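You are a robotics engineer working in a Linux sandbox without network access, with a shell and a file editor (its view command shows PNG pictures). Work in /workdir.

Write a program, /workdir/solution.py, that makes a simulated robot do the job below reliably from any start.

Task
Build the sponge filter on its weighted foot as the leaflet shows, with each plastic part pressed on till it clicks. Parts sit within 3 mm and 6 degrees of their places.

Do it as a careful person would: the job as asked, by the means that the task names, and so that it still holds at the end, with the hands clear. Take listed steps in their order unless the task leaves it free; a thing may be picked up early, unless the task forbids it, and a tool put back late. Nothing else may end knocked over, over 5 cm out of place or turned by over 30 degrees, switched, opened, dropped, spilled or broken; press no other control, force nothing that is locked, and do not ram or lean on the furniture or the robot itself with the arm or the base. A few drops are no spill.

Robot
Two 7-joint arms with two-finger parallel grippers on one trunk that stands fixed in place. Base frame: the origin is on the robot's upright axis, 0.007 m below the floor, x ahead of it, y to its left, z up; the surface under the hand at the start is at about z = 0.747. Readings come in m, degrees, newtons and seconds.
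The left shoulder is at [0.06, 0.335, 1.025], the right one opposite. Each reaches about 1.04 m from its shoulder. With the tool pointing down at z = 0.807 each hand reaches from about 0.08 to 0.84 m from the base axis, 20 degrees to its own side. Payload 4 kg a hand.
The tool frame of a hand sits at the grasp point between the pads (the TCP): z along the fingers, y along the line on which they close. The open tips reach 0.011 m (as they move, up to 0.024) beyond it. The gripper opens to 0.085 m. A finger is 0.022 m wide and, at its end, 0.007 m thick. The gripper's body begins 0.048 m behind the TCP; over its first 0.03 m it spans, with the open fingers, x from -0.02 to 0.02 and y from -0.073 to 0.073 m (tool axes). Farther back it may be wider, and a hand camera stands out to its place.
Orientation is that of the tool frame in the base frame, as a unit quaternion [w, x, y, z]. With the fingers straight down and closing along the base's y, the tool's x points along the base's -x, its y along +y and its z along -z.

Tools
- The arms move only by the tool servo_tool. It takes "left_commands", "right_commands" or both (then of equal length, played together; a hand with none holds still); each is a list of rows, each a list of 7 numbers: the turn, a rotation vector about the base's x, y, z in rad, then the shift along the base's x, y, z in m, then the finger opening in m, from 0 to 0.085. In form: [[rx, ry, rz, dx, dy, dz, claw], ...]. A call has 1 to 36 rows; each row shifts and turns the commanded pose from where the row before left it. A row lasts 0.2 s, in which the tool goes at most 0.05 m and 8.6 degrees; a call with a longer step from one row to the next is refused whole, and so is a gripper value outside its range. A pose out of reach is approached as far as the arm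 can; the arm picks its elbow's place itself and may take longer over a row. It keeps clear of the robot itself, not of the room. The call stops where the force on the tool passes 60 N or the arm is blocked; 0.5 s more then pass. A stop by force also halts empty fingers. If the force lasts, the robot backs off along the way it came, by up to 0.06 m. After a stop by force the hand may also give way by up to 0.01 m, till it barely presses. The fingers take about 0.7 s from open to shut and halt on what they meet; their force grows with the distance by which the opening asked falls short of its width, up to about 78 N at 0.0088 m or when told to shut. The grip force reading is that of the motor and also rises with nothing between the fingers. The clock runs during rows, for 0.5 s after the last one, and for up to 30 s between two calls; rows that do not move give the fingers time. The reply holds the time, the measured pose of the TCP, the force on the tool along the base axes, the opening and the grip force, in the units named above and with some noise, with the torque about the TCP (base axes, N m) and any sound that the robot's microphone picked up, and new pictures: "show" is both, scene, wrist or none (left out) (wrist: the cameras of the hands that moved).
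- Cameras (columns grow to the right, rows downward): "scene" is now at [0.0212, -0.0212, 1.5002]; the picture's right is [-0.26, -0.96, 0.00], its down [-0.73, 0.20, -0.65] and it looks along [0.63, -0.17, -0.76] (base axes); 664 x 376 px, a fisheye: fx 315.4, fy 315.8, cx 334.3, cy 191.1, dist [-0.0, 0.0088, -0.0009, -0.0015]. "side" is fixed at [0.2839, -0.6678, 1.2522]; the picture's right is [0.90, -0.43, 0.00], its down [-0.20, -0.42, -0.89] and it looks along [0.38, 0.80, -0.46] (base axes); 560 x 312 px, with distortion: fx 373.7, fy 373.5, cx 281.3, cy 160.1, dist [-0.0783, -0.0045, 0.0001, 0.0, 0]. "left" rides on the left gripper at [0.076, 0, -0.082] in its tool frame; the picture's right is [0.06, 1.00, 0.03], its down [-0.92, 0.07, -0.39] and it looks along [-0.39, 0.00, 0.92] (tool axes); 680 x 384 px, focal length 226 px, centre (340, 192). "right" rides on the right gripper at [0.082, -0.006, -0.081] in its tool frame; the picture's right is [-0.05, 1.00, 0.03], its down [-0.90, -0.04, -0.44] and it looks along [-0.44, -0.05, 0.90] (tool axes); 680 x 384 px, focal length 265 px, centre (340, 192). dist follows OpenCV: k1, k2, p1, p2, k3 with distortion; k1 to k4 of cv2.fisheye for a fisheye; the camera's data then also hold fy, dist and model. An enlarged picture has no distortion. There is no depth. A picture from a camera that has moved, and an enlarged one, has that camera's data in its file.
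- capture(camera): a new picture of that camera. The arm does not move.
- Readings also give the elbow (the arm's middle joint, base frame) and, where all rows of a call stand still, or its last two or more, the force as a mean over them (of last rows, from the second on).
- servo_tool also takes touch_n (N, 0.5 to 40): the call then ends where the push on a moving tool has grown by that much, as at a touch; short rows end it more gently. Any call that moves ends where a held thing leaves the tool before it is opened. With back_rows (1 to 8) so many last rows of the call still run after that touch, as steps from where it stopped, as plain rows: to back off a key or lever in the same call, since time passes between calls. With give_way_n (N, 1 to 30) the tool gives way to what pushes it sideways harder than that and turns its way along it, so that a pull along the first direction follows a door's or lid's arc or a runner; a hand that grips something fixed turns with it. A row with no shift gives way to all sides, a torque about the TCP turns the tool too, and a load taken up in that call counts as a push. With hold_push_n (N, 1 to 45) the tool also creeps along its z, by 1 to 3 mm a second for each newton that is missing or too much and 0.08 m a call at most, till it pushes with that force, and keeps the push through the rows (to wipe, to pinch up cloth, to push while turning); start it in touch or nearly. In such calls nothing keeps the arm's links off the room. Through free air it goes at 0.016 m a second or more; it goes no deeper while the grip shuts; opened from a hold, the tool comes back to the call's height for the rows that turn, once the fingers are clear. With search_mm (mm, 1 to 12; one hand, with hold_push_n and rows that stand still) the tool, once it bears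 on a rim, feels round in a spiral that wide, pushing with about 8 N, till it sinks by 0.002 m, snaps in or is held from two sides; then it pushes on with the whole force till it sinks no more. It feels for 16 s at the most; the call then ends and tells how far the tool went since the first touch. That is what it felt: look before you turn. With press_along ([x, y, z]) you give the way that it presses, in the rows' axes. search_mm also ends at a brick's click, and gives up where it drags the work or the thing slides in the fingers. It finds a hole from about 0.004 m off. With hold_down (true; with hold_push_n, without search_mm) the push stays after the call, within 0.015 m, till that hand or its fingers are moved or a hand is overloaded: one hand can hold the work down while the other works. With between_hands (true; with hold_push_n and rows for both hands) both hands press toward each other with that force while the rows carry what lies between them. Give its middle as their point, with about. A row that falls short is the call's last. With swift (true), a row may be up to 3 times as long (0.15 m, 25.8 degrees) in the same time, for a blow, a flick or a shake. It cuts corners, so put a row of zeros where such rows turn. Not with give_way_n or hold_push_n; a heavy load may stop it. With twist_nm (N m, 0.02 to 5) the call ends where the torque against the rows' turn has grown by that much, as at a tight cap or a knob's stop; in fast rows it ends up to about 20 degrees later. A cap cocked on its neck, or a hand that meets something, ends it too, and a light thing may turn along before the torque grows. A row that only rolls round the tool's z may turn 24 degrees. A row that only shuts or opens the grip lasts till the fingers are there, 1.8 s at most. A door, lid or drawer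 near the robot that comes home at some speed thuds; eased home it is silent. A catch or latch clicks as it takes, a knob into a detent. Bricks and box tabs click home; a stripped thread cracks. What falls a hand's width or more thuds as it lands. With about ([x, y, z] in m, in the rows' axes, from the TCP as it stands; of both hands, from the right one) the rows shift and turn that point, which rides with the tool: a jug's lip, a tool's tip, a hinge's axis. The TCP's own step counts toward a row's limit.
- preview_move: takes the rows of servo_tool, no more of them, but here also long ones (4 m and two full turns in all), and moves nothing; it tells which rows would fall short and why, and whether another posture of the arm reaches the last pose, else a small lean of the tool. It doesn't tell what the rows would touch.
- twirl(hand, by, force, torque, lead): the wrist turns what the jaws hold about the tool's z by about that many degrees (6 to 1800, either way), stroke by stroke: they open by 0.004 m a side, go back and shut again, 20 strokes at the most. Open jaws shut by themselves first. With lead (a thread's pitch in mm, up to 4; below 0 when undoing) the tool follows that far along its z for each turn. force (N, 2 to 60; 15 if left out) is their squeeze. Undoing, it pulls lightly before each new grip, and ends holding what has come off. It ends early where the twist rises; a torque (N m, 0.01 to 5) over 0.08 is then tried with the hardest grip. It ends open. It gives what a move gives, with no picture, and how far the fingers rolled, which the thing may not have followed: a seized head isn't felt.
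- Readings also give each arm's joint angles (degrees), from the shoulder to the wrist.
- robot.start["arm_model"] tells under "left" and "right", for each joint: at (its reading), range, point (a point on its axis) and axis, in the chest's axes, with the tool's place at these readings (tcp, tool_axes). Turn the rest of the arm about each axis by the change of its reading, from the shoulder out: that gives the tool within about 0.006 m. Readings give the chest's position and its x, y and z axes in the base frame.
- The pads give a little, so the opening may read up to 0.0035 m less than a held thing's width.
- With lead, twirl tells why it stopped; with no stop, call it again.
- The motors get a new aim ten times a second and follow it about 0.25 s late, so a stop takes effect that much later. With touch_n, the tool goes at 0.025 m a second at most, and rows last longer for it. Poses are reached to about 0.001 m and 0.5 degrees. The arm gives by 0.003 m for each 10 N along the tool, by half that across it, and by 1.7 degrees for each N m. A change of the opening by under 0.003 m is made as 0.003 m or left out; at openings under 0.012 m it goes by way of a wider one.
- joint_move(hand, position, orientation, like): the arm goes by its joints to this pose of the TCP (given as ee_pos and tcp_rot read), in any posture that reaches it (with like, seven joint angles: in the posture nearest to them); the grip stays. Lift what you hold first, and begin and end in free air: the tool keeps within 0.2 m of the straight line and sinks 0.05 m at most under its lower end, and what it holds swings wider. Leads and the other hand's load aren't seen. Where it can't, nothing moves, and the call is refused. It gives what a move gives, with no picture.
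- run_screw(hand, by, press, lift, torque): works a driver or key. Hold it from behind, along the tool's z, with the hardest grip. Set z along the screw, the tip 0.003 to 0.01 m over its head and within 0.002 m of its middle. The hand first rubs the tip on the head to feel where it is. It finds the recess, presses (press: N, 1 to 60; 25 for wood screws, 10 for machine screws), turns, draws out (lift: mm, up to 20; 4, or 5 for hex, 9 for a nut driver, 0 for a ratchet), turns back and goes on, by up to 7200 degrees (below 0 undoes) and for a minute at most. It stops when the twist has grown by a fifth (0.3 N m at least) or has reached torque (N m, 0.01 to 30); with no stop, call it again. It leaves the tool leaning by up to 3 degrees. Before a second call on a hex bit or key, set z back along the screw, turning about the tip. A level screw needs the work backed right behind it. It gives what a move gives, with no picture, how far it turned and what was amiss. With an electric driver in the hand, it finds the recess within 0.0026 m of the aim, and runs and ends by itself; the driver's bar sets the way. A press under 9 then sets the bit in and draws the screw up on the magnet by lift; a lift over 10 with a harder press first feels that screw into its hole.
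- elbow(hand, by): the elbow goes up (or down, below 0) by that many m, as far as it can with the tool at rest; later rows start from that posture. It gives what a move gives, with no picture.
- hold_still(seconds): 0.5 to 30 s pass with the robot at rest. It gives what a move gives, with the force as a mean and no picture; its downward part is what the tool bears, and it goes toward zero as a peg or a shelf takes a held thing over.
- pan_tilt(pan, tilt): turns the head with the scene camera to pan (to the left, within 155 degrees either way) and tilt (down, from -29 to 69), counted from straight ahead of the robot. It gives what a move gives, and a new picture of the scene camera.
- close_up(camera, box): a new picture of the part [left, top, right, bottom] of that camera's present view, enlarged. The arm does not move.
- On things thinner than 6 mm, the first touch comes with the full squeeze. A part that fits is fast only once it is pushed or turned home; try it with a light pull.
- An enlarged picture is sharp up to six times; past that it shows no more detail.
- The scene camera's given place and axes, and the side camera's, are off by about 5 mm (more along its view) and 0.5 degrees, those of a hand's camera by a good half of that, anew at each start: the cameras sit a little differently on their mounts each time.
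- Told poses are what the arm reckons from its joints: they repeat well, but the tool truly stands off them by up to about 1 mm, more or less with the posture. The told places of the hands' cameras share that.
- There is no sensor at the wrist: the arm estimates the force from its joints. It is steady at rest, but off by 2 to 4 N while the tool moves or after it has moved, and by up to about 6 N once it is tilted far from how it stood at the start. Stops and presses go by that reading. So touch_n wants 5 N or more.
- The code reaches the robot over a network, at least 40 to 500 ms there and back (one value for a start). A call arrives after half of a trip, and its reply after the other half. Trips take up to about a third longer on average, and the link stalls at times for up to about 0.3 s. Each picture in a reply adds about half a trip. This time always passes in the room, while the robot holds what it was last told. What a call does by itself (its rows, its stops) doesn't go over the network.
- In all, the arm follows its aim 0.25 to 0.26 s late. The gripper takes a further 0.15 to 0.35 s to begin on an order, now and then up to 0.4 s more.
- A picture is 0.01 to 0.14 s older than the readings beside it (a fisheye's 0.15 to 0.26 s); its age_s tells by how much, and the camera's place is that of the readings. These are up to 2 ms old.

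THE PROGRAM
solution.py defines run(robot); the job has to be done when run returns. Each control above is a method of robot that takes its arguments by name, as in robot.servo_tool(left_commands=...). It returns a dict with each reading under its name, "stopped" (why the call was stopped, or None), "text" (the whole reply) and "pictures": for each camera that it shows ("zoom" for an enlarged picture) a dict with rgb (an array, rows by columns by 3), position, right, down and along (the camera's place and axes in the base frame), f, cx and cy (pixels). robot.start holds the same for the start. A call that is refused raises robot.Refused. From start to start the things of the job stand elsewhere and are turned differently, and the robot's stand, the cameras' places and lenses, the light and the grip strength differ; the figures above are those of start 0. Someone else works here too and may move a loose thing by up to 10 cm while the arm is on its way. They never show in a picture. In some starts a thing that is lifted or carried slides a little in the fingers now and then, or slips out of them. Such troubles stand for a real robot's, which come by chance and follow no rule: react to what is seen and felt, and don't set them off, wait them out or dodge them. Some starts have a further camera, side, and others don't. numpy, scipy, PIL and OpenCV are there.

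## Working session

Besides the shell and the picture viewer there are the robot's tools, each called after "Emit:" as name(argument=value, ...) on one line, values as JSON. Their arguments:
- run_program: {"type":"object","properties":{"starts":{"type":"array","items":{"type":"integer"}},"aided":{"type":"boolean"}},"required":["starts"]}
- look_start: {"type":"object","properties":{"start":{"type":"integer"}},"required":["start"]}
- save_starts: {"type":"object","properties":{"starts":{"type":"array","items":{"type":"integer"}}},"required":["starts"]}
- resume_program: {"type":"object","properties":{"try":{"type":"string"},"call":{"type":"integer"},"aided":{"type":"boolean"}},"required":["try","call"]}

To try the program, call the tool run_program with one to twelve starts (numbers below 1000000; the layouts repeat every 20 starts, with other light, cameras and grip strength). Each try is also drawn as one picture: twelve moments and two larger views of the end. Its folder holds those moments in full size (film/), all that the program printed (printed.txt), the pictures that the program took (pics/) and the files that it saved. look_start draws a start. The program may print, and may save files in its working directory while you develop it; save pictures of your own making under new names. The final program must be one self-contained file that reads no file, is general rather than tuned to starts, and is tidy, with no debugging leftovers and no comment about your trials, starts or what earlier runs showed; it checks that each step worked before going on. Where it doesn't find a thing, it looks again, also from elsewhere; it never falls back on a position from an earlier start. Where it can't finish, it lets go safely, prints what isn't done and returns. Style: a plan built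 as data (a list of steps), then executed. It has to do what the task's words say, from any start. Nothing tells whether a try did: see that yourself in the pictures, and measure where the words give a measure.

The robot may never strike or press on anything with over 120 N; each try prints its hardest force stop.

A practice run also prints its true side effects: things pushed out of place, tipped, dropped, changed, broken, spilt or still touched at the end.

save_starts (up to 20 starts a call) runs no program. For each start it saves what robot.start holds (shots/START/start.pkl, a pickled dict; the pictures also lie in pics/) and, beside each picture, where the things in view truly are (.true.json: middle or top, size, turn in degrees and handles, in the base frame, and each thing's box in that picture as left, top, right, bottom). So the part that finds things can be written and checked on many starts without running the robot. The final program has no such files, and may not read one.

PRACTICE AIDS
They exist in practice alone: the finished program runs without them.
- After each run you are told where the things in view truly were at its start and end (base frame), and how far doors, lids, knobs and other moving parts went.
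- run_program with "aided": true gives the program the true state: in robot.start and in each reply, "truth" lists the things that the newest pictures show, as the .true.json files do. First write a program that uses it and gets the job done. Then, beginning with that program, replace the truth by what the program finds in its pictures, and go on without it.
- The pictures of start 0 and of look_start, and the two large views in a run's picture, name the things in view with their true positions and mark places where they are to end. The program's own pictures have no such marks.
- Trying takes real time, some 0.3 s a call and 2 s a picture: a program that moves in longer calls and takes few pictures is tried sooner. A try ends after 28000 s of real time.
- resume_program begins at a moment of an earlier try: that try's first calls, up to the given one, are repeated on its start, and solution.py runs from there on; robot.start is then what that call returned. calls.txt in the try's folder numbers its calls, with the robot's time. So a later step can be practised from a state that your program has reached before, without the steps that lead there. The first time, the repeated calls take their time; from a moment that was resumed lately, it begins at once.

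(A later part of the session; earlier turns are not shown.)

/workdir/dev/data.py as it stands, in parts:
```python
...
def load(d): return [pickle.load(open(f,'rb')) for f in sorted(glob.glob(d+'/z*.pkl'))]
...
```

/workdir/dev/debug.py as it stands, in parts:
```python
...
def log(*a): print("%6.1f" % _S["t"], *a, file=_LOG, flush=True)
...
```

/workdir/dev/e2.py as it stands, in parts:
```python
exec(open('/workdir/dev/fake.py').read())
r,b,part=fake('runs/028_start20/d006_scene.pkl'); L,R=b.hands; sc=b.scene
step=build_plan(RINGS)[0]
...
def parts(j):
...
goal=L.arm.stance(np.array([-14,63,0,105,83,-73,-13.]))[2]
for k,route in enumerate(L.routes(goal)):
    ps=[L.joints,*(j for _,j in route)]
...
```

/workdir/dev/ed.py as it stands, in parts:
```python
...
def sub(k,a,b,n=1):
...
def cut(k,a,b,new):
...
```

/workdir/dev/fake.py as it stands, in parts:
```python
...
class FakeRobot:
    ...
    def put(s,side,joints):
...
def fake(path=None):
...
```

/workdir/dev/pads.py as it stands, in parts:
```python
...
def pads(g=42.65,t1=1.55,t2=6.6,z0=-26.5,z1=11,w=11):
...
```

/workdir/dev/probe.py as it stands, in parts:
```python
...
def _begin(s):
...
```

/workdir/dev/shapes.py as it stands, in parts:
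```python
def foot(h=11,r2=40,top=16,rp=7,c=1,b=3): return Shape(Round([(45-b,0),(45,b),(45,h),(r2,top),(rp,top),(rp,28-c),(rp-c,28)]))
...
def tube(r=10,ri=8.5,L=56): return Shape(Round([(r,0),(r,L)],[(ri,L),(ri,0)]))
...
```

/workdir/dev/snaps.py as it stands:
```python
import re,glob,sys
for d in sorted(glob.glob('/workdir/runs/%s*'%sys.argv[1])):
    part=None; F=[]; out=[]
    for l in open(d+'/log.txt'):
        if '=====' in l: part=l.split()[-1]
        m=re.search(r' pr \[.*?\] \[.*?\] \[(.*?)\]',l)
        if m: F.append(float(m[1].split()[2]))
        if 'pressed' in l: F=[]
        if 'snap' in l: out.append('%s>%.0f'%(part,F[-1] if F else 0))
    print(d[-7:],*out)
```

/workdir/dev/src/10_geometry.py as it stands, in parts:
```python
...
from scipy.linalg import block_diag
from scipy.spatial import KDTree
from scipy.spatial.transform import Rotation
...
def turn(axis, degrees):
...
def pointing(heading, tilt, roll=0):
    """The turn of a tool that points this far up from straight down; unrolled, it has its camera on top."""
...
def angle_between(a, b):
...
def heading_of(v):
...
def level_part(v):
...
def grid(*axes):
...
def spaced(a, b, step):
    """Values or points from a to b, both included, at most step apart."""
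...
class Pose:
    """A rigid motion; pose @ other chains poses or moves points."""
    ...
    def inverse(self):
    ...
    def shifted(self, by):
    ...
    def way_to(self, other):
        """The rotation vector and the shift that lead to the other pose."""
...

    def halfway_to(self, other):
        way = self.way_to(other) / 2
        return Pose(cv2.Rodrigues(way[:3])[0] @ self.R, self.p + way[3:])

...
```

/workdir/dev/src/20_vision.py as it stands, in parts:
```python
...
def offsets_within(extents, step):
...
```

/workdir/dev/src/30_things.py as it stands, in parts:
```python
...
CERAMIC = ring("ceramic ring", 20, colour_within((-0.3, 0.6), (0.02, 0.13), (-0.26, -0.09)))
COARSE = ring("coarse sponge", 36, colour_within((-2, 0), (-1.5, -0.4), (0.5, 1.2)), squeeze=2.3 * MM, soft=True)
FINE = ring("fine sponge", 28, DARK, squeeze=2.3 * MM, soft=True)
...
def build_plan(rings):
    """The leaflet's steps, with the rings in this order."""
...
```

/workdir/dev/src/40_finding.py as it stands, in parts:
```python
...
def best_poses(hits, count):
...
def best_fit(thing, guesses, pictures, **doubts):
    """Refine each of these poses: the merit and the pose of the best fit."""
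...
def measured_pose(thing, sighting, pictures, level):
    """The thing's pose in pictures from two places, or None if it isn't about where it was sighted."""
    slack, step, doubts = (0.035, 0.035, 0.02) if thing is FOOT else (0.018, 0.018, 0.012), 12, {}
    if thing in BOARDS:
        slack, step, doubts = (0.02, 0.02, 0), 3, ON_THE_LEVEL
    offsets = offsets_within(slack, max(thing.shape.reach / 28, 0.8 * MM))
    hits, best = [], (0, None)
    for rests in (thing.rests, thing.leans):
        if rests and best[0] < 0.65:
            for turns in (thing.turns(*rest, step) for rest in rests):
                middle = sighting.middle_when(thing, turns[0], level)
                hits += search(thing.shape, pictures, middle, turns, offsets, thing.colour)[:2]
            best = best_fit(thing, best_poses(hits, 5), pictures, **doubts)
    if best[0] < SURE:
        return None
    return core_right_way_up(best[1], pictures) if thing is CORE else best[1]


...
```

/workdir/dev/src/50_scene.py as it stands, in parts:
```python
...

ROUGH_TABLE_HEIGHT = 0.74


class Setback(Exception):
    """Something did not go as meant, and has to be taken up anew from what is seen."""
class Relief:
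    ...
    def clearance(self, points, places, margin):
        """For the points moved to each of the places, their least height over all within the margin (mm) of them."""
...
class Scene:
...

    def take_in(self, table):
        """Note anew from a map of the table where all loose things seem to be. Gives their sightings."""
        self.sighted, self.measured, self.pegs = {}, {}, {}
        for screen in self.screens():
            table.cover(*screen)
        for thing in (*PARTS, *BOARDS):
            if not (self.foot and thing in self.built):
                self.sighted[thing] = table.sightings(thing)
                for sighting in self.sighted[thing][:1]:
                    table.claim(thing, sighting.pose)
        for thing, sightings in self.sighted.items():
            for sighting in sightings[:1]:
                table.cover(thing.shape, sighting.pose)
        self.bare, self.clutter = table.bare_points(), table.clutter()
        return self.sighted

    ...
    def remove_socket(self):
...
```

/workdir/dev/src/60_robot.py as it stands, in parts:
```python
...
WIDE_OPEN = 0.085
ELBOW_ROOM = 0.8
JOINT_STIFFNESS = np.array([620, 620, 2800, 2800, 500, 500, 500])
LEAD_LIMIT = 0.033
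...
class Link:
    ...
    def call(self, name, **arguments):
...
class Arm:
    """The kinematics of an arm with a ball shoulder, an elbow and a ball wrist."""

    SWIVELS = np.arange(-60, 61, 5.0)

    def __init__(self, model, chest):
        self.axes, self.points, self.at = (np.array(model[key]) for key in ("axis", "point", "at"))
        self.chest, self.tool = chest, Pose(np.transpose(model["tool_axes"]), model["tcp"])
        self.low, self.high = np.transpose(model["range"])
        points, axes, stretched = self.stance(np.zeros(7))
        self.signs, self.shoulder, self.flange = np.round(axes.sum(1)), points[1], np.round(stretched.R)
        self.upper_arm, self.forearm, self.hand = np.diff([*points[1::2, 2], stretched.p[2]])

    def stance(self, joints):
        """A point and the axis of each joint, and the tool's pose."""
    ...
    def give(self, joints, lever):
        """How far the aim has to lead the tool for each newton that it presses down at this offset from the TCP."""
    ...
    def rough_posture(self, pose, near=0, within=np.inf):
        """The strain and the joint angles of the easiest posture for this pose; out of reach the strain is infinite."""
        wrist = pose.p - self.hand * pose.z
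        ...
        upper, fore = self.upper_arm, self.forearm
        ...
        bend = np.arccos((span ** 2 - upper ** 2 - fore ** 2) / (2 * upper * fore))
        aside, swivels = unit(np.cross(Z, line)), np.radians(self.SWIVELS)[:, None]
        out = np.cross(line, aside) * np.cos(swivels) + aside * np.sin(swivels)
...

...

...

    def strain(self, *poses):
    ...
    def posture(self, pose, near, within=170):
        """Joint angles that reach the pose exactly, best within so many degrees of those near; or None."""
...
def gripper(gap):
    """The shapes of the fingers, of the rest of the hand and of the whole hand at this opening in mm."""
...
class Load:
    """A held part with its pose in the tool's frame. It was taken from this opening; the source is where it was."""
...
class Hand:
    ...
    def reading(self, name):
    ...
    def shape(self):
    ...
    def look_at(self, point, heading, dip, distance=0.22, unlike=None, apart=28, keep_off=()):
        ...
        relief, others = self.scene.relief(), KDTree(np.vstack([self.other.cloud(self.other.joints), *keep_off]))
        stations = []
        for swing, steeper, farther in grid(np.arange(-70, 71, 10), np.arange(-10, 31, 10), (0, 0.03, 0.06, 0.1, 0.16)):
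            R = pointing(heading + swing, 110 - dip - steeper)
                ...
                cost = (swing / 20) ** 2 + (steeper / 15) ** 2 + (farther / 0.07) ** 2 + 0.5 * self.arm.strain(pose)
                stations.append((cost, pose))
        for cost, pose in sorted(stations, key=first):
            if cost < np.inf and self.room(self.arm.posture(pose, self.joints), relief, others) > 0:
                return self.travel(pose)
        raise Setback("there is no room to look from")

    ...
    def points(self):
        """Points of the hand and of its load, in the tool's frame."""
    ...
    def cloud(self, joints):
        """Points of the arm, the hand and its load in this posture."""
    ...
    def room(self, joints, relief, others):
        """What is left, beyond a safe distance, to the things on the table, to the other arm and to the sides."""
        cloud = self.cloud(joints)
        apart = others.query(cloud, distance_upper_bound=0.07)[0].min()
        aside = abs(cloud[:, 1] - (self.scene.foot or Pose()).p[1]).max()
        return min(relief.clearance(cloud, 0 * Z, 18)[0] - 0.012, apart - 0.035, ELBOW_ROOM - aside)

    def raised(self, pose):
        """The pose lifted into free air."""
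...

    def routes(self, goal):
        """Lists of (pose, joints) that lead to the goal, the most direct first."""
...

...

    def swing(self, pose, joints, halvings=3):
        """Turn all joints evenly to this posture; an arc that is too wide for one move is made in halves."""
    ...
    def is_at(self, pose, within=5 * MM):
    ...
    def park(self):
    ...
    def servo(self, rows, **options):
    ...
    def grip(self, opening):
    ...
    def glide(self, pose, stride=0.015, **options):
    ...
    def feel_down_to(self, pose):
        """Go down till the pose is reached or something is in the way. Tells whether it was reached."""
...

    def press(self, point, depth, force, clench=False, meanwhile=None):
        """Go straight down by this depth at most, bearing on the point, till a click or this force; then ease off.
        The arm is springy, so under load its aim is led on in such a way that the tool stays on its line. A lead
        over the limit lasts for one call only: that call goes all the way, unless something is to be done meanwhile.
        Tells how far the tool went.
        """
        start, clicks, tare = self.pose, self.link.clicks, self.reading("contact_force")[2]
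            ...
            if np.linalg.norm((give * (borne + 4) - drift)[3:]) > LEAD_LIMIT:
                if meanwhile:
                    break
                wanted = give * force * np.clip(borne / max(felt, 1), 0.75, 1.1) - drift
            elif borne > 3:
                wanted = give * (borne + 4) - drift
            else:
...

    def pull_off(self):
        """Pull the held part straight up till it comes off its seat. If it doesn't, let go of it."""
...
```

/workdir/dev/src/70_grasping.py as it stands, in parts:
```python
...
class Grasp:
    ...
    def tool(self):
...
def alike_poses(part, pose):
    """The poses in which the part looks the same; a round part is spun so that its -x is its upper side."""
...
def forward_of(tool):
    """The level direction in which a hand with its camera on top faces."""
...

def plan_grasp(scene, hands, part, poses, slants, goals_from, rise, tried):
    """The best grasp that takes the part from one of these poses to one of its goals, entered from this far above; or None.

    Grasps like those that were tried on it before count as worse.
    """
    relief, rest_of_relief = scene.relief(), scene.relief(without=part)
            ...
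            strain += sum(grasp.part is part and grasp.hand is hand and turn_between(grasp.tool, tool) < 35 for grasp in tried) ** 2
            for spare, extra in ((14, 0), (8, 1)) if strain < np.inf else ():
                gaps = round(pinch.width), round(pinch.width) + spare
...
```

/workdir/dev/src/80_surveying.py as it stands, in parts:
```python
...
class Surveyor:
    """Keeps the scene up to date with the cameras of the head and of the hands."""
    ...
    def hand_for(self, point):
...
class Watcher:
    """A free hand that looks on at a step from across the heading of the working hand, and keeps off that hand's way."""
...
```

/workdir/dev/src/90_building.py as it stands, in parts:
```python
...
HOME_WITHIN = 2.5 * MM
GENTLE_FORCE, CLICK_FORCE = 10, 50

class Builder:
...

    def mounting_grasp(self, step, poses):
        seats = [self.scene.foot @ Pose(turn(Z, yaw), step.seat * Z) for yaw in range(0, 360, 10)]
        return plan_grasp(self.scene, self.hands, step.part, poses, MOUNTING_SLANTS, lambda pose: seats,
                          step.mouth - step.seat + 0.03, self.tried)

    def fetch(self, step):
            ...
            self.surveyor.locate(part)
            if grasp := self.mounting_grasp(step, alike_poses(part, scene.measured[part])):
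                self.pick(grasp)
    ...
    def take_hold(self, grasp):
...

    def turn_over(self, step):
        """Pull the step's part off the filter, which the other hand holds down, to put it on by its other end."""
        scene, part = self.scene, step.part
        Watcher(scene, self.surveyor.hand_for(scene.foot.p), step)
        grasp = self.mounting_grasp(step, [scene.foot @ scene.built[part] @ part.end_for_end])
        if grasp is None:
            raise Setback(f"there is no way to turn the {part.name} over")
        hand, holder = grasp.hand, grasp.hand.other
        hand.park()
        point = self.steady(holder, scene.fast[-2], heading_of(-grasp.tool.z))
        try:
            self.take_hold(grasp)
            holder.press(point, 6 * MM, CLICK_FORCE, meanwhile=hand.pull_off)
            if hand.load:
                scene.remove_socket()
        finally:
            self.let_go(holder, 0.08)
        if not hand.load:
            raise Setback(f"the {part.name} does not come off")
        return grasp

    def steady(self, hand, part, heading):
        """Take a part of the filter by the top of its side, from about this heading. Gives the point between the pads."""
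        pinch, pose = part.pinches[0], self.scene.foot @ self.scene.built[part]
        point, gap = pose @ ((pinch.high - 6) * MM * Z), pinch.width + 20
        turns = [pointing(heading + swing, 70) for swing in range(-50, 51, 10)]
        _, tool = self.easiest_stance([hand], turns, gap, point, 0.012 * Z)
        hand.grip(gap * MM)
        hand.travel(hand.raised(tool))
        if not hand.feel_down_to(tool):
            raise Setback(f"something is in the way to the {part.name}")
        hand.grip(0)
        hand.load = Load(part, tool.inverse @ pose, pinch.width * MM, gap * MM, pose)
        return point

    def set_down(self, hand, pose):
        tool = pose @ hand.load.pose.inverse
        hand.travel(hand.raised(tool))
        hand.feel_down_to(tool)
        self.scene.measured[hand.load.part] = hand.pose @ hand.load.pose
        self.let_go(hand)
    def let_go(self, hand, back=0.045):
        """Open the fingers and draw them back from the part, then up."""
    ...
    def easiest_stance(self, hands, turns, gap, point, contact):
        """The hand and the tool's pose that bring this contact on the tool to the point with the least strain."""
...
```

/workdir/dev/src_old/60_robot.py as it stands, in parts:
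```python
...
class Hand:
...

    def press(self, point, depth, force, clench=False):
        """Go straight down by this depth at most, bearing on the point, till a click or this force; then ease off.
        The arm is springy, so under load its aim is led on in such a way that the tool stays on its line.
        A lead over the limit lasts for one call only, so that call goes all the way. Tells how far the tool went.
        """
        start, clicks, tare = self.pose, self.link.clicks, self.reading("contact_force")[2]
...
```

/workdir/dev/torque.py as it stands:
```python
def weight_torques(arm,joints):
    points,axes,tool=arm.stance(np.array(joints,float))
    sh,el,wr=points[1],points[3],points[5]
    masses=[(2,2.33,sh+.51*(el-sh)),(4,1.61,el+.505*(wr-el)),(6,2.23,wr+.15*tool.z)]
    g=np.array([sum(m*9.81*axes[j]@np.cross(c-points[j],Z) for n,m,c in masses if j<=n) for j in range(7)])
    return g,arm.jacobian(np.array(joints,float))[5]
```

```bash
cd /workdir && cp -r dev/src dev/src_028
cat > /tmp/e.py <<'EOF'
import sys; sys.path.insert(0,'/workdir/dev')
from ed import *
sub(10,'''    def halfway_to(self, other):
        way = self.way_to(other) / 2
''','''    def toward(self, other, share):
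        way = self.way_to(other) * share
''')
sub(10,'from scipy.spatial import KDTree','from scipy.sparse.csgraph import dijkstra\nfrom scipy.spatial import KDTree')
sub(30,'squeeze=2.3 * MM','squeeze=3.3 * MM',2)
sub(40,'''            best = best_fit(thing, best_poses(hits, 5), pictures, **doubts)
''','''            best = best_fit(thing, best_poses(hits, 5), pictures, **doubts)
    if best[0] < 0.75:
        nudges = offsets_within((1, 1, 0), 1) * max(thing.shape.reach / 20, MM)
        best = best_fit(thing, map(best[1].shifted, nudges), pictures, **doubts)
''')
# walls
sub(60,'ELBOW_ROOM = 0.8\n','')
sub(50,'''ROUGH_TABLE_HEIGHT = 0.74
''','''ROUGH_TABLE_HEIGHT = 0.74
ROOM_BESIDE_LEAFLET, ROOM_BEHIND_LEAFLET = 0.8, 0.16
''')
sub(50,'''    def take_in(self, table):
''','''    def leeway(self, points):
        """How far these points keep from where there may be walls."""
        if not self.leaflet:
            return np.inf
        beside, behind = np.array([self.leaflet.x, np.cross(Z, self.leaflet.x)]) @ (points - self.leaflet.p).T
        return min(ROOM_BESIDE_LEAFLET - abs(beside).max(), ROOM_BEHIND_LEAFLET - behind.max())

    def take_in(self, table):
''')
sub(60,'''to the other arm and to the sides."""''','''to the other arm and to the walls."""''')
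sub(60,'''        aside = abs(cloud[:, 1] - (self.scene.foot or Pose()).p[1]).max()
''','')
sub(60,'ELBOW_ROOM - aside','self.scene.leeway(cloud)')
cut(60,'    def routes(self, goal):','    def swing(self, pose','''    def stations(self, goal, last):
        """Postures that a way to the goal may pass: between here and there, or farther back, farther out and higher."""
        arm, start, now = self.arm, self.pose, self.joints
        offsets = grid((0, -0.07, -0.15), (0, 0.1 * self.outward), (0, 0.05, 0.12, 0.22))
        postures = [arm.rough_posture(self.rest)[1]]
        for share in np.linspace(0, 1, 5):
            near, between = now + share * (last - now), start.toward(goal, share)
            for R in (between.R, arm.stance(near)[2].R) if 0 < share < 1 else (between.R,):
                postures += [arm.rough_posture(Pose(R, between.p + offset), near, 40)[1] for offset in offsets]
        return [joints for joints in postures if joints is not None]

    def route(self, goal, last):
        """The postures of the shortest way to the goal that has room, and the more of it the farther from its ends; or None."""
        relief, others = self.scene.relief(), KDTree(self.other.cloud(self.other.joints))
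        ends = np.array([self.pose.p, goal.p])
        tight = np.minimum(0, [self.room(joints, relief, others) for joints in (self.joints, last)]) - 2 * MM

        def has_room(joints):
            away = np.linalg.norm(level_part(self.arm.stance(joints)[2].p - ends), axis=1)
            return self.room(joints, relief, others) > min(*(tight + away / 4), 0.025)

        @cache
        def is_open(a, b):
            way = spaced(postures[a], postures[b], 3)
            return all(map(has_room, way[np.argsort((np.arange(len(way)) + 4) % 9)]))

        postures = np.array([self.joints, last])
        if is_open(0, 1):
            return [last]
        postures = np.vstack([postures, *filter(has_room, self.stations(goal, last))])
        costs = np.linalg.norm(postures[:, None] - postures, axis=2) + 15
        for _ in range(1500):
            onward, chain = dijkstra(costs, indices=1, return_predecessors=True)[1], [0]
            while onward[chain[-1]] >= 0:
                chain.append(onward[chain[-1]])
            shut = next((leg for leg in zip(chain, chain[1:]) if not is_open(*leg)), None)
            if shut is None:
                return list(postures[chain[1:]]) or None
            costs[shut] = np.inf
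        return None

    def travel(self, goal):
        """Go by the joints, over stations if the direct way isn't clear. The other hand makes way if need be."""
        if self.is_at(goal):
            return
        for within in (170, 40):
            last = self.arm.posture(goal, self.joints, within)
            if last is not None and (route := self.route(goal, last)):
                for joints in route[:-1]:
                    self.swing(self.arm.stance(joints)[2], joints)
                return self.swing(goal, last)
        if self.other.load or self.other.is_at(self.other.rest) or goal is self.rest:
            raise Setback(f"the {self.side} hand finds no clear way")
        self.other.park()
        self.travel(goal)

''')
sub(60,'''        for cost, pose in sorted(stations, key=first):
            if cost < np.inf and self.room(self.arm.posture(pose, self.joints), relief, others) > 0:
                return self.travel(pose)
''','''        roomy = (pose for cost, pose in sorted(places, key=first)
                 if cost < np.inf and self.room(self.arm.posture(pose, self.joints), relief, others) > 0)
        for pose in itertools.islice(roomy, 0, 24, 8):
            with suppress(Setback):
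                return self.travel(pose)
''')
sub(60,'''        stations = []
''','''        places = []
''')
sub(60,'stations.append((cost, pose))','places.append((cost, pose))')
EOF
python3 /tmp/e.py && cat dev/ed.py && cat >> dev/e2.py <<'EOF'
EOF
python3 - <<'EOF'
s=open('/workdir/dev/e2.py').read()
s=s[:s.index('for k,route in')]+'''
t=time.time(); L.travel(goal); print(time.time()-t,*r.log,sep='\\n')
for run,n,side in (('028_start24',44,'left'),):
    r,b,part=fake('runs/%s/d%03d_scene.pkl'%(run,n)); step=[s for s in build_plan(RINGS) if s.part is part][0]
    g=b.mounting_grasp(step,alike_poses(part,b.scene.measured[part])); h=g.hand; h.grip(g.opening)
    goal=h.raised(g.tool); print(h.side,goal.p,g.tool.p,h.arm.posture(goal,h.joints),h.arm.posture(g.tool,h.joints))
    t=time.time(); h.travel(goal); print(time.time()-t,*r.log,sep='\\n')
'''
open('/workdir/dev/e2.py','w').write(s)
EOF
OMP_NUM_THREADS=1 python3 dev/e2.py
```

```text
import glob
def sub(k,a,b,n=1):
    f=glob.glob('/workdir/dev/src/%s*'%k)[0] if str(k)[0].isdigit() else k; s=open(f).read(); assert s.count(a)==n,(f,a,s.count(a)); open(f,'w').write(s.replace(a,b))
def cut(k,a,b,new):
    f=glob.glob('/workdir/dev/src/%s*'%k)[0] if str(k)[0].isdigit() else k; s=open(f).read(); assert s.count(a)==1,(a,s.count(a)); i=s.index(a); j=s.index(b,i) if b else len(s); open(f,'w').write(s[:i]+new+s[j:])
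[0.7 0.  0.8] [ 12.1  55.1  -6.1 101.5  43.5 -43.5 -13.5]Traceback (most recent call last):
  File "/workdir/dev/e2.py", line 15, in <module>
    t=time.time(); L.travel(goal); print(time.time()-t,*r.log,sep='\n')
                   ~~~~~~~~^^^^^^
  File "/workdir/dev/src/60_robot.py", line 349, in travel
    raise Setback(f"the {self.side} hand finds no clear way")
Setback: the left hand finds no clear way
```

```bash
cd /workdir && python3 - <<'EOF'
s=open('/workdir/dev/e2.py').read()
s=s[:s.index('t=time.time(); L.travel')]+'''
last=L.arm.posture(goal,L.joints); S=L.stations(goal,last); print(len(S))
ends=np.array([L.pose.p,goal.p])
def need(j): return min(*(-.002+np.linalg.norm(level_part(L.arm.stance(j)[2].p-ends),axis=1)/4),.025)/MM
ok=[j for j in S if parts(j).min()>need(j)]; print(len(ok))
for j in S[:12]: print(np.round(j),np.round(L.arm.stance(j)[2].p/MM),parts(j),need(j),sc.leeway(L.cloud(j)))
print(sc.leaflet.p,sc.leaflet.R)
'''
open('/workdir/dev/e1.py','w').write(s)
EOF
OMP_NUM_THREADS=1 python3 dev/e1.py
```

```text
[0.7 0.  0.8] [ 12.1  55.1  -6.1 101.5  43.5 -43.5 -13.5]
97
73
[-19. -12.  -0. 120.   0.  52.  -1.] [ 361.  433. 1050.] [216.3 417.1] 25.0 0.3267306378099134
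[ 41.  67.  -5. 129. -28. -91.  -4.] [559.  39. 811.] [23.8 18.2] -0.40351569538221915 0.3975990104294901
[ 41.  58.  -6. 133. -29. -86.  -1.] [559.  39. 861.] [ 73.8 -10.8] -0.43277646468801956 0.39774653256721465
[ 40.  45.  -7. 135. -31. -77.   4.] [558.  39. 931.] [143.9   5. ] -0.4840099557625612 0.3980311222958225
[ 37.  26. -11. 133. -37. -60.  17.] [ 558.   40. 1031.] [216.3  10.8] -0.5729838970492951 0.39871332753376765
[ 68.  90.  49. 139. 162.  87. 115.] [563. 141. 800.] [-0.8 57.8] 11.178458740549592 0.3862508020901091
[ 26.  67.   0. 134.   2. -95.   0.] [572.  68. 814.] [27.2 19.6] 4.4845348793459 0.37389862105835986
[ 26.  58.   0. 137.   2. -89.  -0.] [572.  68. 864.] [77.2  5.5] 4.484417508697833 0.3738934706450919
[ 26.  44.   0. 139.   2. -77.  -0.] [572.  68. 934.] [147.2  11.5] 4.483954300540141 0.37388697908286916
[ 26.  24.   0. 136.   2. -55.  -1.] [ 572.   68. 1034.] [216.3  31.2] 4.482597032305741 0.37387997446555943
[   5.   69.    0.  138.   22. -100.   10.] [572. 168. 814.] [ 6.4 74.6] 7.684713484078339 0.3668230557042159
[  21.   71.   -5.  133.    5. -102.   -2.] [572.  68. 815.] [19.8 15. ] 4.487818741453149 0.37457585964273526
[0.8 0.1 0.7] [[ 0.1  0.9  0.5]
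 [-1.   0.1  0. ]
 [-0.  -0.5  0.9]]
```

```bash
cd /workdir && cat >> dev/e1.py <<'EOF'
P=[L.joints,last,*ok]
def worst(a,b): return min(parts(j).min()-need(j) for j in spaced(a,b,6))
for k in (0,1): print(np.sort([worst(P[k],j) for j in P])[::-1][:12])
t=time.time(); print(L.route(goal,last),time.time()-t)
t=time.time(); [L.room(j,relief,others) for j in ok]; print((time.time()-t)/len(ok))
EOF
OMP_NUM_THREADS=1 python3 dev/e1.py | tail -4
```

```text
[ 21.7  18.6  14.1  10.6  -4.3  -6.3  -6.4  -6.7  -7.3  -9.  -10.4 -11.3]
[5.5 5.5 5.5 5.5 5.5 5.5 5.5 5.5 5.5 5.5 5.5 5.5]
None 0.3892810344696045
0.000379225979112599
```

```bash
cd /workdir && cat > /tmp/e.py <<'EOF'
import sys; sys.path.insert(0,'/workdir/dev')
from ed import *
sub(60,'return min(relief.clearance(cloud, 0 * Z, 18)[0] - 0.012, apart - 0.035, self.scene.leeway(cloud))',
 'return np.array([relief.clearance(cloud, 0 * Z, 18)[0] - 0.012, apart - 0.022, self.scene.leeway(cloud)])')
sub(60,'''            away = np.linalg.norm(level_part(self.arm.stance(joints)[2].p - ends), axis=1)
            return self.room(joints, relief, others) > min(*(tight + away / 4), 0.025)
''','''            away = np.linalg.norm(level_part(self.arm.stance(joints)[2].p - ends), axis=1, keepdims=True)
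            return all(self.room(joints, relief, others) > np.min([*(tight + away / 4), (0.025, 0.008, 0)], 0))
''')
sub(60,'for joints in (self.joints, last)]) - 2 * MM','for joints in (self.joints, last)]) - 4 * MM')
sub(60,'self.room(self.arm.posture(pose, self.joints), relief, others) > 0)','all(self.room(self.arm.posture(pose, self.joints), relief, others) > (0, 0.02, 0)))')
EOF
python3 /tmp/e.py; OMP_NUM_THREADS=1 python3 dev/e2.py
```

```text
[0.7 0.  0.8] [ 12.1  55.1  -6.1 101.5  43.5 -43.5 -13.5]Traceback (most recent call last):
  File "/workdir/dev/e2.py", line 15, in <module>
    t=time.time(); L.travel(goal); print(time.time()-t,*r.log,sep='\n')
                   ~~~~~~~~^^^^^^
  File "/workdir/dev/src/60_robot.py", line 349, in travel
    raise Setback(f"the {self.side} hand finds no clear way")
Setback: the left hand finds no clear way
```

```bash
cd /workdir && python3 - <<'EOF'
s=open('/workdir/dev/e2.py').read()
s=s[:s.index('t=time.time(); L.travel')]+'''
last=L.arm.posture(goal,L.joints); S=L.stations(goal,last); print(len(S))
for k in (1,2,6,11,10):
    print(np.round(S[k])); print(np.round(np.array([L.room(j,relief,others) for j in spaced(L.joints,S[k],3)]).T[:2]/MM).astype(int))
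j=(L.joints+S[6])/2; c=L.cloud(j); d,i=others.query(c); k=d.argmin(); print(d[k],k,len(L.points()),L.arm.stance(j)[2].inverse@c[k]/MM,R.pose.inverse@others.data[i[k]]/MM)
'''
open('/workdir/dev/e1.py','w').write(s)
EOF
OMP_NUM_THREADS=1 python3 dev/e1.py
```

```text
[0.7 0.  0.8] [ 12.1  55.1  -6.1 101.5  43.5 -43.5 -13.5]
97
[ 41.  67.  -5. 129. -28. -91.  -4.]
[[23 24]
 [33 31]]
[ 41.  58.  -6. 133. -29. -86.  -1.]
[[23 36 49 61 74]
 [33 24 14  6  2]]
[ 26.  67.   0. 134.   2. -95.   0.]
[[23 23 24 24 24 25 25 26 26 26 27 27]
 [33 31 30 30 29 29 29 30 30 31 31 33]]
[  21.   71.   -5.  133.    5. -102.   -2.]
[[23 22 21 21 20 19 19 19 18 18 18 19 19 19 20]
 [33 32 31 30 30 30 30 29 29 28 28 28 28 28 28]]
[   5.   69.    0.  138.   22. -100.   10.]
[[                  23                   22                   22                   22                   21                   21                   21                   20                   20
                    20                   19                   12                   12                   12                    1                    1                    2                    2
                     2                    3                    4                    5                    6]
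 [                  33                   32                   32                   31                   31                   31                   31                   32                   34
                    36                   39                   42                   44                   47 -9223372036854775808 -9223372036854775808 -9223372036854775808 -9223372036854775808
  -9223372036854775808 -9223372036854775808 -9223372036854775808 -9223372036854775808 -9223372036854775808]]
0.0512278569716824 20 546 [11.  42.5 11.2] [-20.  -62.  -71.5]/workdir/dev/e1.py:18: RuntimeWarning: invalid value encountered in cast
  print(np.round(S[k])); print(np.round(np.array([L.room(j,relief,others) for j in spaced(L.joints,S[k],3)]).T[:2]/MM).astype(int))
```

```bash
cd /workdir && sed -i 's/            costs\[shut\] = np.inf/            costs[shut] = costs[shut[::-1]] = np.inf/' dev/src/60_robot.py; OMP_NUM_THREADS=1 python3 dev/e2.py
```

```text
[0.7 0.  0.8] [ 12.1  55.1  -6.1 101.5  43.5 -43.5 -13.5]
0.22291183471679688
('left', array([529., 127., 872.]), array([ -3.,  56.,   6., 135.,  58., -84.,   6.]))
('left', array([611., 163., 827.]), array([-10.,  63.,   6., 105.,  81., -78., -14.]))
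left [ 0.6 -0.5  0.8] [ 0.6 -0.5  0.8] [ 63.5  84.2  -5.1  39.2 -44.  -25.9  41.6] [ 63.6  88.2  -4.9  35.9 -42.7 -26.2  40.1]
0.05568695068359375
('left', array([ 759.,   -8., 1041.]), array([ 22.,  36.,  -2.,  79., -22.,  13.,  21.]))
('left', array([ 551., -507.,  817.]), array([ 63.,  84.,  -5.,  39., -44., -26.,  42.]))
```

```bash
cd /workdir && cat > /tmp/e.py <<'EOF'
import sys; sys.path.insert(0,'/workdir/dev')
from ed import *
sub(60,'''    """The kinematics of an arm with a ball shoulder, an elbow and a ball wrist."""
''','''    """The kinematics of an arm with a ball shoulder, an elbow and a ball wrist.

    Swivel is how far to the left of straight up the elbow is best held.
    """
''')
sub(60,'''        self.low, self.high = np.transpose(model["range"])
''','''        self.low, self.high = np.transpose(model["range"])
        self.swivel = 0
''')
sub(60,'np.radians(self.SWIVELS)[:, None]','np.radians(self.swivel + self.SWIVELS)[:, None]')
sub(60,', clench=False, meanwhile=None):',', clench=False):')
sub(60,'''        over the limit lasts for one call only: that call goes all the way, unless something is to be done meanwhile.
        Tells how far the tool went.
''','''        over the limit lasts for one call only, so that call goes all the way. Tells how far the tool went.
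''')
sub(60,'''                if meanwhile:
                    break
''','')
sub(60,'''        if meanwhile:
            meanwhile()
            if self.reading("contact_force")[2] - tare < felt / 2:
                aim = gone
''','')
cut(60,'    def pull_off(self):',None,'''    def pull_off(self, point, force):
        """Pull the held part up off its seat at the point, while the other hand bears down on the rest.

        If it doesn't come off, let go of it.
        """
        height, rising, still = self.pose.p[2], [force / 14] * 14, [0] * 3
        self.grip(0)
        bearing, pulling = (np.outer(forces, np.r_[hand.arm.give(hand.joints, point - hand.pose.p), 0])
                            for hand, forces in ((self.other, rising + 2 * still), (self, still + rising + still)))
        if not self.link.call("servo_tool", **{f"{self.other.side}_commands": 0.9 * bearing,
                                               f"{self.side}_commands": -pulling})["stopped"]:
            self.other.servo(-0.9 * bearing[:14, :6])
        if self.pose.p[2] < height + 0.02 or self.reading("finger_gap") < self.load.width / 2:
            self.grip(self.load.opening)
            self.load = None
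''')
sub(70,'goals_from, rise, tried):','goals_from, rise, tried, facing=None):')
sub(70,'''    Grasps like those that were tried on it before count as worse.
''','''    Grasps like those that were tried on it before count as worse, and so do those that don't face as asked.
''')
sub(70,'''            for spare, extra in''','''            strain += 0 if facing is None else (angle_between(forward_of(tool), facing) / 10) ** 2
            for spare, extra in''')
sub(90,'''    def mounting_grasp(self, step, poses):''','''    def mounting_grasp(self, step, hands, poses, facing=None):''')
sub(90,'''        return plan_grasp(self.scene, self.hands, step.part, poses, MOUNTING_SLANTS, lambda pose: seats,
                          step.mouth - step.seat + 0.03, self.tried)''','''        return plan_grasp(self.scene, hands, step.part, poses, MOUNTING_SLANTS, lambda pose: seats,
                          step.mouth - step.seat + 0.03, self.tried, facing)''')
sub(90,'self.mounting_grasp(step, alike_poses','self.mounting_grasp(step, self.hands, alike_poses')
cut(90,'    def turn_over(self, step):','    def set_down(','''    def turn_over(self, step):
        """Pull the step's part off the filter, which the other hand holds down, to put it on by its other end.

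        The nearer arm pulls, reaching straight out with its elbow to the side: that way its shoulder lifts the most.
        """
        scene, part = self.scene, step.part
        hand = self.surveyor.hand_for(scene.foot.p)
        Watcher(scene, hand.other, step)
        facing = turn(Z, -15 * hand.outward) @ level_part(scene.foot.p - hand.arm.shoulder)
        grasp = self.mounting_grasp(step, [hand], [scene.foot @ scene.built[part] @ part.end_for_end], facing)
        if grasp is None:
            raise Setback(f"there is no way to turn the {part.name} over")
        hand.park()
        point = self.steady(hand.other, scene.fast[-2], heading_of(grasp.tool.z) + 150 * hand.outward)
        try:
            hand.arm.swivel = 90 * hand.outward
            self.take_hold(grasp)
            hand.pull_off(point, PULL_FORCE)
            if hand.load:
                scene.remove_socket()
        finally:
            hand.arm.swivel = 0
            self.let_go(hand.other, 0.08)
        if not hand.load:
            raise Setback(f"the {part.name} does not come off")
        return grasp

    def steady(self, hand, part, heading):
        """Take a part of the filter by the top of its side, from about this heading. Gives the point between the pads."""
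        pinch, pose = part.pinches[0], self.scene.foot @ self.scene.built[part]
        point, gap = pose @ ((pinch.high - 6) * MM * Z), pinch.width + 20
        turns = [pointing(heading + swing, 70) for swing in range(-30, 31, 10)]
        _, tool = self.easiest_stance([hand], turns, gap, point, 0.012 * Z)
        hand.grip(gap * MM)
        hand.travel(hand.raised(tool))
        if not hand.feel_down_to(tool):
            raise Setback(f"something is in the way to the {part.name}")
        hand.grip(0)
        hand.load = Load(part, tool.inverse @ pose, pinch.width * MM, gap * MM, pose)
        return point

''')
sub(90,'GENTLE_FORCE, CLICK_FORCE = 10, 50','GENTLE_FORCE, CLICK_FORCE, PULL_FORCE = 10, 50, 54')
EOF
python3 /tmp/e.py; sed -i 's/b.mounting_grasp(step,alike/b.mounting_grasp(step,b.hands,alike/' dev/e2.py
cat > dev/e3.py <<'EOF'
exec(open('/workdir/dev/fake.py').read()); exec(open('/workdir/dev/torque.py').read())
LIM=np.array([35,35,35,35,11,11,11]); step=build_plan(RINGS)[6]
for x,y in grid((.53,.6,.68,.74,.8),(-.28,-.15,-.01,.18)):
    r,b,_=fake('runs/028_start26/d080_scene.pkl'); sc=b.scene
    d=np.array([x,y,sc.foot.p[2]])-sc.foot.p; sc.foot=sc.foot.shifted(d); sc.leaflet=sc.leaflet.shifted(d); sc.clutter=sc.clutter+d
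    hand=b.surveyor.hand_for(sc.foot.p); o=hand.other
    facing = turn(Z, -15 * hand.outward) @ level_part(sc.foot.p - hand.arm.shoulder)
    g=b.mounting_grasp(step,[hand],[sc.foot@sc.built[TUBE]@TUBE.end_for_end],facing)
    if g is None: print(x,y,'nograsp'); continue
    hand.arm.swivel=90*hand.outward; j=hand.arm.posture(g.tool,hand.joints)
    if j is None: print(x,y,'noposture'); continue
    w,l=weight_torques(hand.arm,j); cap=(LIM-np.sign(l)*w)/np.maximum(abs(l),1e-6)
    hd=heading_of(g.tool.z); point=sc.foot@sc.built[CAP]@(23*MM*Z)
    try: _,tool=b.easiest_stance([o],[pointing(hd+150*hand.outward+s,70) for s in range(-30,31,10)],50,point,.012*Z)
    except Setback: print(x,y,'no holder',hd); continue
    A=g.tool@np.vstack([s.skin for s in gripper(34)[:2]]); B=tool@np.vstack([s.skin for s in gripper(50)[:2]])
    b.link.readings.update(r.put(o.side,o.arm.posture(tool,o.joints))); o.load=Load(CAP,tool.inverse@sc.foot@sc.built[CAP],.03,.05,None); o.grip(.03); hand.grip(.034)
    try: hand.travel(hand.raised(g.tool)); n=len(r.log)
    except Setback: n=-1
    print(x,y,hand.side,'hd %.0f tilt %.0f cap %.0f j%d'%(hd,angle_between(g.tool.z,-Z),cap.min(),cap.argmin()+1),np.round(j),'holder %.0f gap %.0f'%(heading_of(tool.z),KDTree(A).query(B)[0].min()/MM),g.hold.inverse.p/MM,n)
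EOF
OMP_NUM_THREADS=1 python3 dev/e3.py
```

```text
0.53 -0.28 right hd 45 tilt 80 cap 54 j3 [-82.  95. -77. 132. -21.  -7. -57.] holder -75 gap 7 [-23.6   0.    8.7] 4
0.53 -0.15 right hd 60 tilt 80 cap 49 j3 [-63.  94. -78. 127. -20.  -6. -60.] holder -60 gap 8 [-19.7   0.    6.4] 4
0.53 -0.01 right hd 60 tilt 80 cap 45 j3 [-38.  95. -78. 129.   2. -32. -85.] holder -120 gap 10 [-19.7   0.    6.4] 4
0.53 0.18 left hd -60 tilt 80 cap 26 j6 [-64.  81. -66. 126. -92.  15.   8.] holder 60 gap 8 [-19.7   0.    6.4] 3
0.6 -0.28 right hd 30 tilt 80 cap 48 j3 [-68.  96. -77. 134.   3. -36. -85.] holder -100 gap 8 [-21.7   0.    3.1] 4
0.6 -0.15 right hd 45 tilt 80 cap 45 j3 [-55.  95. -78. 129.   2. -30. -85.] holder -75 gap 7 [-23.6   0.    8.7] 4
0.6 -0.01 right hd 45 tilt 80 cap 35 j5 [-29.  95. -78. 127.   3. -53. -90.] holder -115 gap 8 [-23.6   0.    8.7] 4
0.6 0.18 left hd -45 tilt 80 cap 45 j3 [-60.  95. -78. 128.   1. -25. -83.] holder 75 gap 7 [-23.6   0.    8.7] 4
0.68 -0.28 no holder 15.24385335543618
0.68 -0.15 right hd 30 tilt 80 cap 36 j5 [-42.  95. -79. 123.   3. -51. -91.] holder -90 gap 5 [-21.7   0.    3.1] 4
0.68 -0.01 right hd 45 tilt 80 cap 40 j3 [-29.  94. -80. 112.   1. -38. -89.] holder -95 gap 8 [-23.6   0.    8.7] 3
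0.68 0.18 left hd -30 tilt 80 cap 38 j5 [-46.  95. -79. 123.   3. -48. -90.] holder 90 gap 5 [-21.7   0.    3.1] 4
0.74 -0.28 no holder 15.24385335543618
0.74 -0.15 right hd 30 tilt 80 cap 40 j3 [-39.  94. -80. 111.   1. -42. -90.] holder -90 gap 5 [-21.7   0.    3.1] 3
0.74 -0.01 right hd 45 tilt 80 cap 34 j2 [-28.  94. -81. 100.  -1. -28. -88.] holder -85 gap 7 [-23.6   0.    8.7] 3
0.74 0.18 left hd -30 tilt 80 cap 40 j3 [-43.  94. -80. 112.   1. -39. -90.] holder 90 gap 5 [-21.7   0.    3.1] 4
0.8 -0.28 no holder 15.24385335543618
0.8 -0.15 no holder 30.24385335543623
0.8 -0.01 right hd 45 tilt 80 cap 24 j2 [-25.  94. -82.  88.  -5. -18. -85.] holder -75 gap 7 [-23.6   0.    8.7] 3
0.8 0.18 no holder -29.75614664456385
```

```bash
cd /workdir && cat > dev/e1.py <<'EOF'
exec(open('/workdir/dev/fake.py').read()); exec(open('/workdir/dev/torque.py').read())
LIM=np.array([35,35,35,35,11,11,11]); r,b,_=fake(); L,R=b.hands
sk=lambda g:np.vstack([s.skin for s in gripper(g)[:2]])
for roll in (180,0):
  for pt,pz in ((80,168),(80,176),(70,176)):
    for ht,hz in ((70,124),(80,121),(90,118)):
        A=Pose(pointing(0,pt,roll),pz*MM*Z)@(sk(34)-.007*Z); T=KDTree(A)
        print(roll,pt,pz,ht,hz,[round(T.query(Pose(pointing(-s,ht),hz*MM*Z)@(sk(44)-.012*Z))[0].min()/MM) for s in range(60,181,15)])
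for x,y in ((.6,-.2),(.6,0),(.68,-.25),(.74,-.25),(.74,0),(.8,-.25),(.8,0)):
    R.arm.swivel=-90; out=[]
    for hd in range(15,106,15):
        s,j=R.arm.rough_posture(Pose(pointing(hd,80,180),(x,y,.915)))
        if s<np.inf: w,l=weight_torques(R.arm,j); cap=(LIM-np.sign(l)*w)/np.maximum(abs(l),1e-6); out.append('%d:%.0f/j%d'%(hd,cap.min(),cap.argmin()+1))
    print(x,y,*out,'holder',[min([hd for hd in range(-150,0,5) if L.arm.strain(Pose(pointing(hd,t),(x,y,.9))@Pose(p=-.012*Z))<np.inf],default=None) for t in (70,90)])
EOF
OMP_NUM_THREADS=1 python3 dev/e1.py
```

```text
180 80 168 70 124 [2, 2, 2, 2, 5, 8, 7, 4, 6]
180 80 168 80 121 [2, 3, 7, 8, 12, 15, 13, 11, 14]
180 80 168 90 118 [3, 8, 16, 16, 20, 22, 20, 19, 22]
180 80 176 70 124 [1, 2, 2, 7, 10, 14, 13, 11, 12]
180 80 176 80 121 [3, 2, 13, 16, 18, 22, 20, 18, 20]
180 80 176 90 118 [7, 13, 23, 24, 27, 29, 27, 26, 28]
180 70 176 70 124 [2, 3, 4, 11, 15, 14, 11, 9, 11]
180 70 176 80 121 [1, 4, 13, 20, 22, 20, 17, 16, 19]
180 70 176 90 118 [7, 20, 25, 28, 30, 27, 25, 25, 28]
0 80 168 70 124 [2, 2, 2, 2, 5, 8, 7, 4, 6]
0 80 168 80 121 [2, 3, 7, 8, 12, 15, 13, 11, 14]
0 80 168 90 118 [3, 8, 16, 16, 20, 22, 20, 19, 22]
0 80 176 70 124 [1, 2, 2, 7, 10, 14, 13, 11, 12]
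0 80 176 80 121 [3, 2, 13, 16, 18, 22, 20, 18, 20]
0 80 176 90 118 [7, 13, 23, 24, 27, 29, 27, 26, 28]
0 70 176 70 124 [2, 3, 4, 11, 15, 14, 11, 9, 11]
0 70 176 80 121 [1, 4, 13, 20, 22, 20, 17, 16, 19]
0 70 176 90 118 [7, 20, 25, 28, 30, 27, 25, 25, 28]
0.6 -0.2 30:33/j5 45:45/j3 60:44/j3 75:44/j3 90:32/j5 105:26/j5 holder [-115, -110]
0.6 0 15:28/j2 30:26/j5 45:34/j5 60:40/j3 75:39/j3 90:40/j3 105:30/j5 holder [-125, -120]
0.68 -0.25 15:28/j5 30:42/j3 45:27/j6 60:40/j3 75:36/j5 90:26/j2 holder [-95, -95]
0.74 -0.25 15:32/j5 30:39/j3 45:26/j6 60:38/j3 75:26/j2 90:13/j2 holder [-85, -85]
0.74 0 15:21/j2 30:26/j2 45:31/j2 60:26/j6 75:24/j2 90:15/j2 holder [-95, -95]
0.8 -0.25 15:30/j2 30:35/j2 45:32/j2 60:24/j2 75:14/j2 holder [-70, -75]
0.8 0 15:17/j2 30:20/j2 45:22/j2 60:20/j2 75:14/j2 holder [-85, -85]
```

```bash
cd /workdir && cat > /tmp/e.py <<'EOF'
import sys; sys.path.insert(0,'/workdir/dev')
from ed import *
sub(90,'turn(Z, -15 * hand.outward)','turn(Z, -22 * hand.outward)')
sub(90,'heading_of(grasp.tool.z) + 150 * hand.outward)','heading_of(grasp.tool.z))')
sub(90,'''    def steady(self, hand, part, heading):
        """Take a part of the filter by the top of its side, from about this heading. Gives the point between the pads."""''',
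'''    def steady(self, hand, part, across):
        """Take a part of the filter with a level hand, from across this heading. Gives the point between the pads."""''')
sub(90,'pose @ ((pinch.high - 6) * MM * Z), pinch.width + 20','pose @ ((pinch.low + pinch.high + 3) / 2 * MM * Z), pinch.width + 20')
sub(90,'[pointing(heading + swing, 70) for swing in range(-30, 31, 10)]','[pointing(across - apart * hand.outward, 90) for apart in range(95, 180, 10)]')
EOF
python3 /tmp/e.py; cat > /tmp/x.py <<'EOF'
def _begin2(s):
    L, R = s.hands; L.opening = R.opening = 0
    L.servo([[0, 0, 0, 0, 0, .01]] * 4)
    for h, g in ((L, .034), (R, .05)):
        h.grip(g); h.glide(h.pose.shifted(-.06 * h.pose.z)); h.glide(h.pose.shifted(.05 * Z))
    return _begin(s)
Surveyor.begin = _begin2
_po = Hand.pull_off
def _pull(s, point, force):
    def st(tag): log("PULL", tag, *[(h.side, h.pose.p / MM, h.reading("contact_force"), h.reading("wrist_torque") * 10, h.joints) for h in (s, s.other)])
    s.grip(0); st("start")
    gs = [h.arm.give(h.joints, point - h.pose.p) for h in (s, s.other)]; log("give", gs[0] * 1e4, gs[1] * 1e4)
    s.other.servo([gs[1] * 4] * 5); st("held")
    for k in range(5):
        s.servo([-gs[0] * 4]); st(k)
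    s.servo([gs[0] * 4] * 5); s.other.servo([-gs[1] * 4] * 5); st("eased")
    _po(s, point, force); st("end")
Hand.pull_off = _pull
_LIMIT = 2
EOF
python3 dev/probe.py 26 runs/028_start26/d080_scene.pkl 6 /tmp/x.py
```

```text
(no output)
```

Emit:
resume_program(try="028_start26", call=833, aided=true)

```text
start 26: the program ran to its end; ended at 1752 s after 269 calls; force stops 0; side effects: none; picture: runs/033_start26/film.png
truly, at the start (base frame, m): weighted filter foot middle [0.724, -0.208, 0.758], turned -114.0 degrees; ceramic ring middle [0.748, 0.049, 0.763], turned 49.0 degrees; coarse sponge middle [0.818, -0.08, 0.771], turned -135.0 degrees; fine sponge middle [0.661, -0.044, 0.767], turned 58.0 degrees; air stone middle [0.556, -0.462, 0.768], turned 84.0 degrees; slotted core middle [0.672, -0.489, 0.803], turned -78.0 degrees; sponge cap middle [0.588, -0.385, 0.774], turned 100.0 degrees; lift tube middle [0.714, -0.358, 0.754], turned 34.0 degrees; outlet spout middle [0.699, -0.557, 0.756], turned -140.0 degrees; air inlet middle [0.615, -0.469, 0.761], turned -155.0 degrees; tube board middle [0.604, -0.429, 0.753], turned -117.0 degrees; teal t-shirt middle [0.668, -0.729, 0.779], its own corners (two of the hem, then the upper outer ends) [[0.68, -0.793, 0.746], [0.644, -0.733, 0.746], [0.7, -0.628, 0.746], [0.711, -0.713, 0.745]], the middle of its top edge [0.692, -0.718, 0.821], 17% lying open
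truly, at the end (base frame, m): weighted filter foot middle [0.725, -0.207, 0.758], turned -113.0 degrees; ceramic ring middle [0.725, -0.207, 0.77], turned 50.0 degrees; coarse sponge middle [0.725, -0.207, 0.798], turned -138.0 degrees; fine sponge middle [0.725, -0.207, 0.83], turned 60.0 degrees; sponge cap middle [0.725, -0.207, 0.867], turned 103.0 degrees; lift tube middle [0.725, -0.207, 0.906], turned 166.0 degrees; outlet spout middle [0.72, -0.201, 0.944], turned 130.0 degrees; air inlet middle [0.725, -0.207, 0.969], turned -120.0 degrees; tube board middle [0.604, -0.429, 0.753], turned -117.0 degrees
The lift tube is home.
The outlet spout is home.
The air inlet is home.
The sponge filter is built.
```

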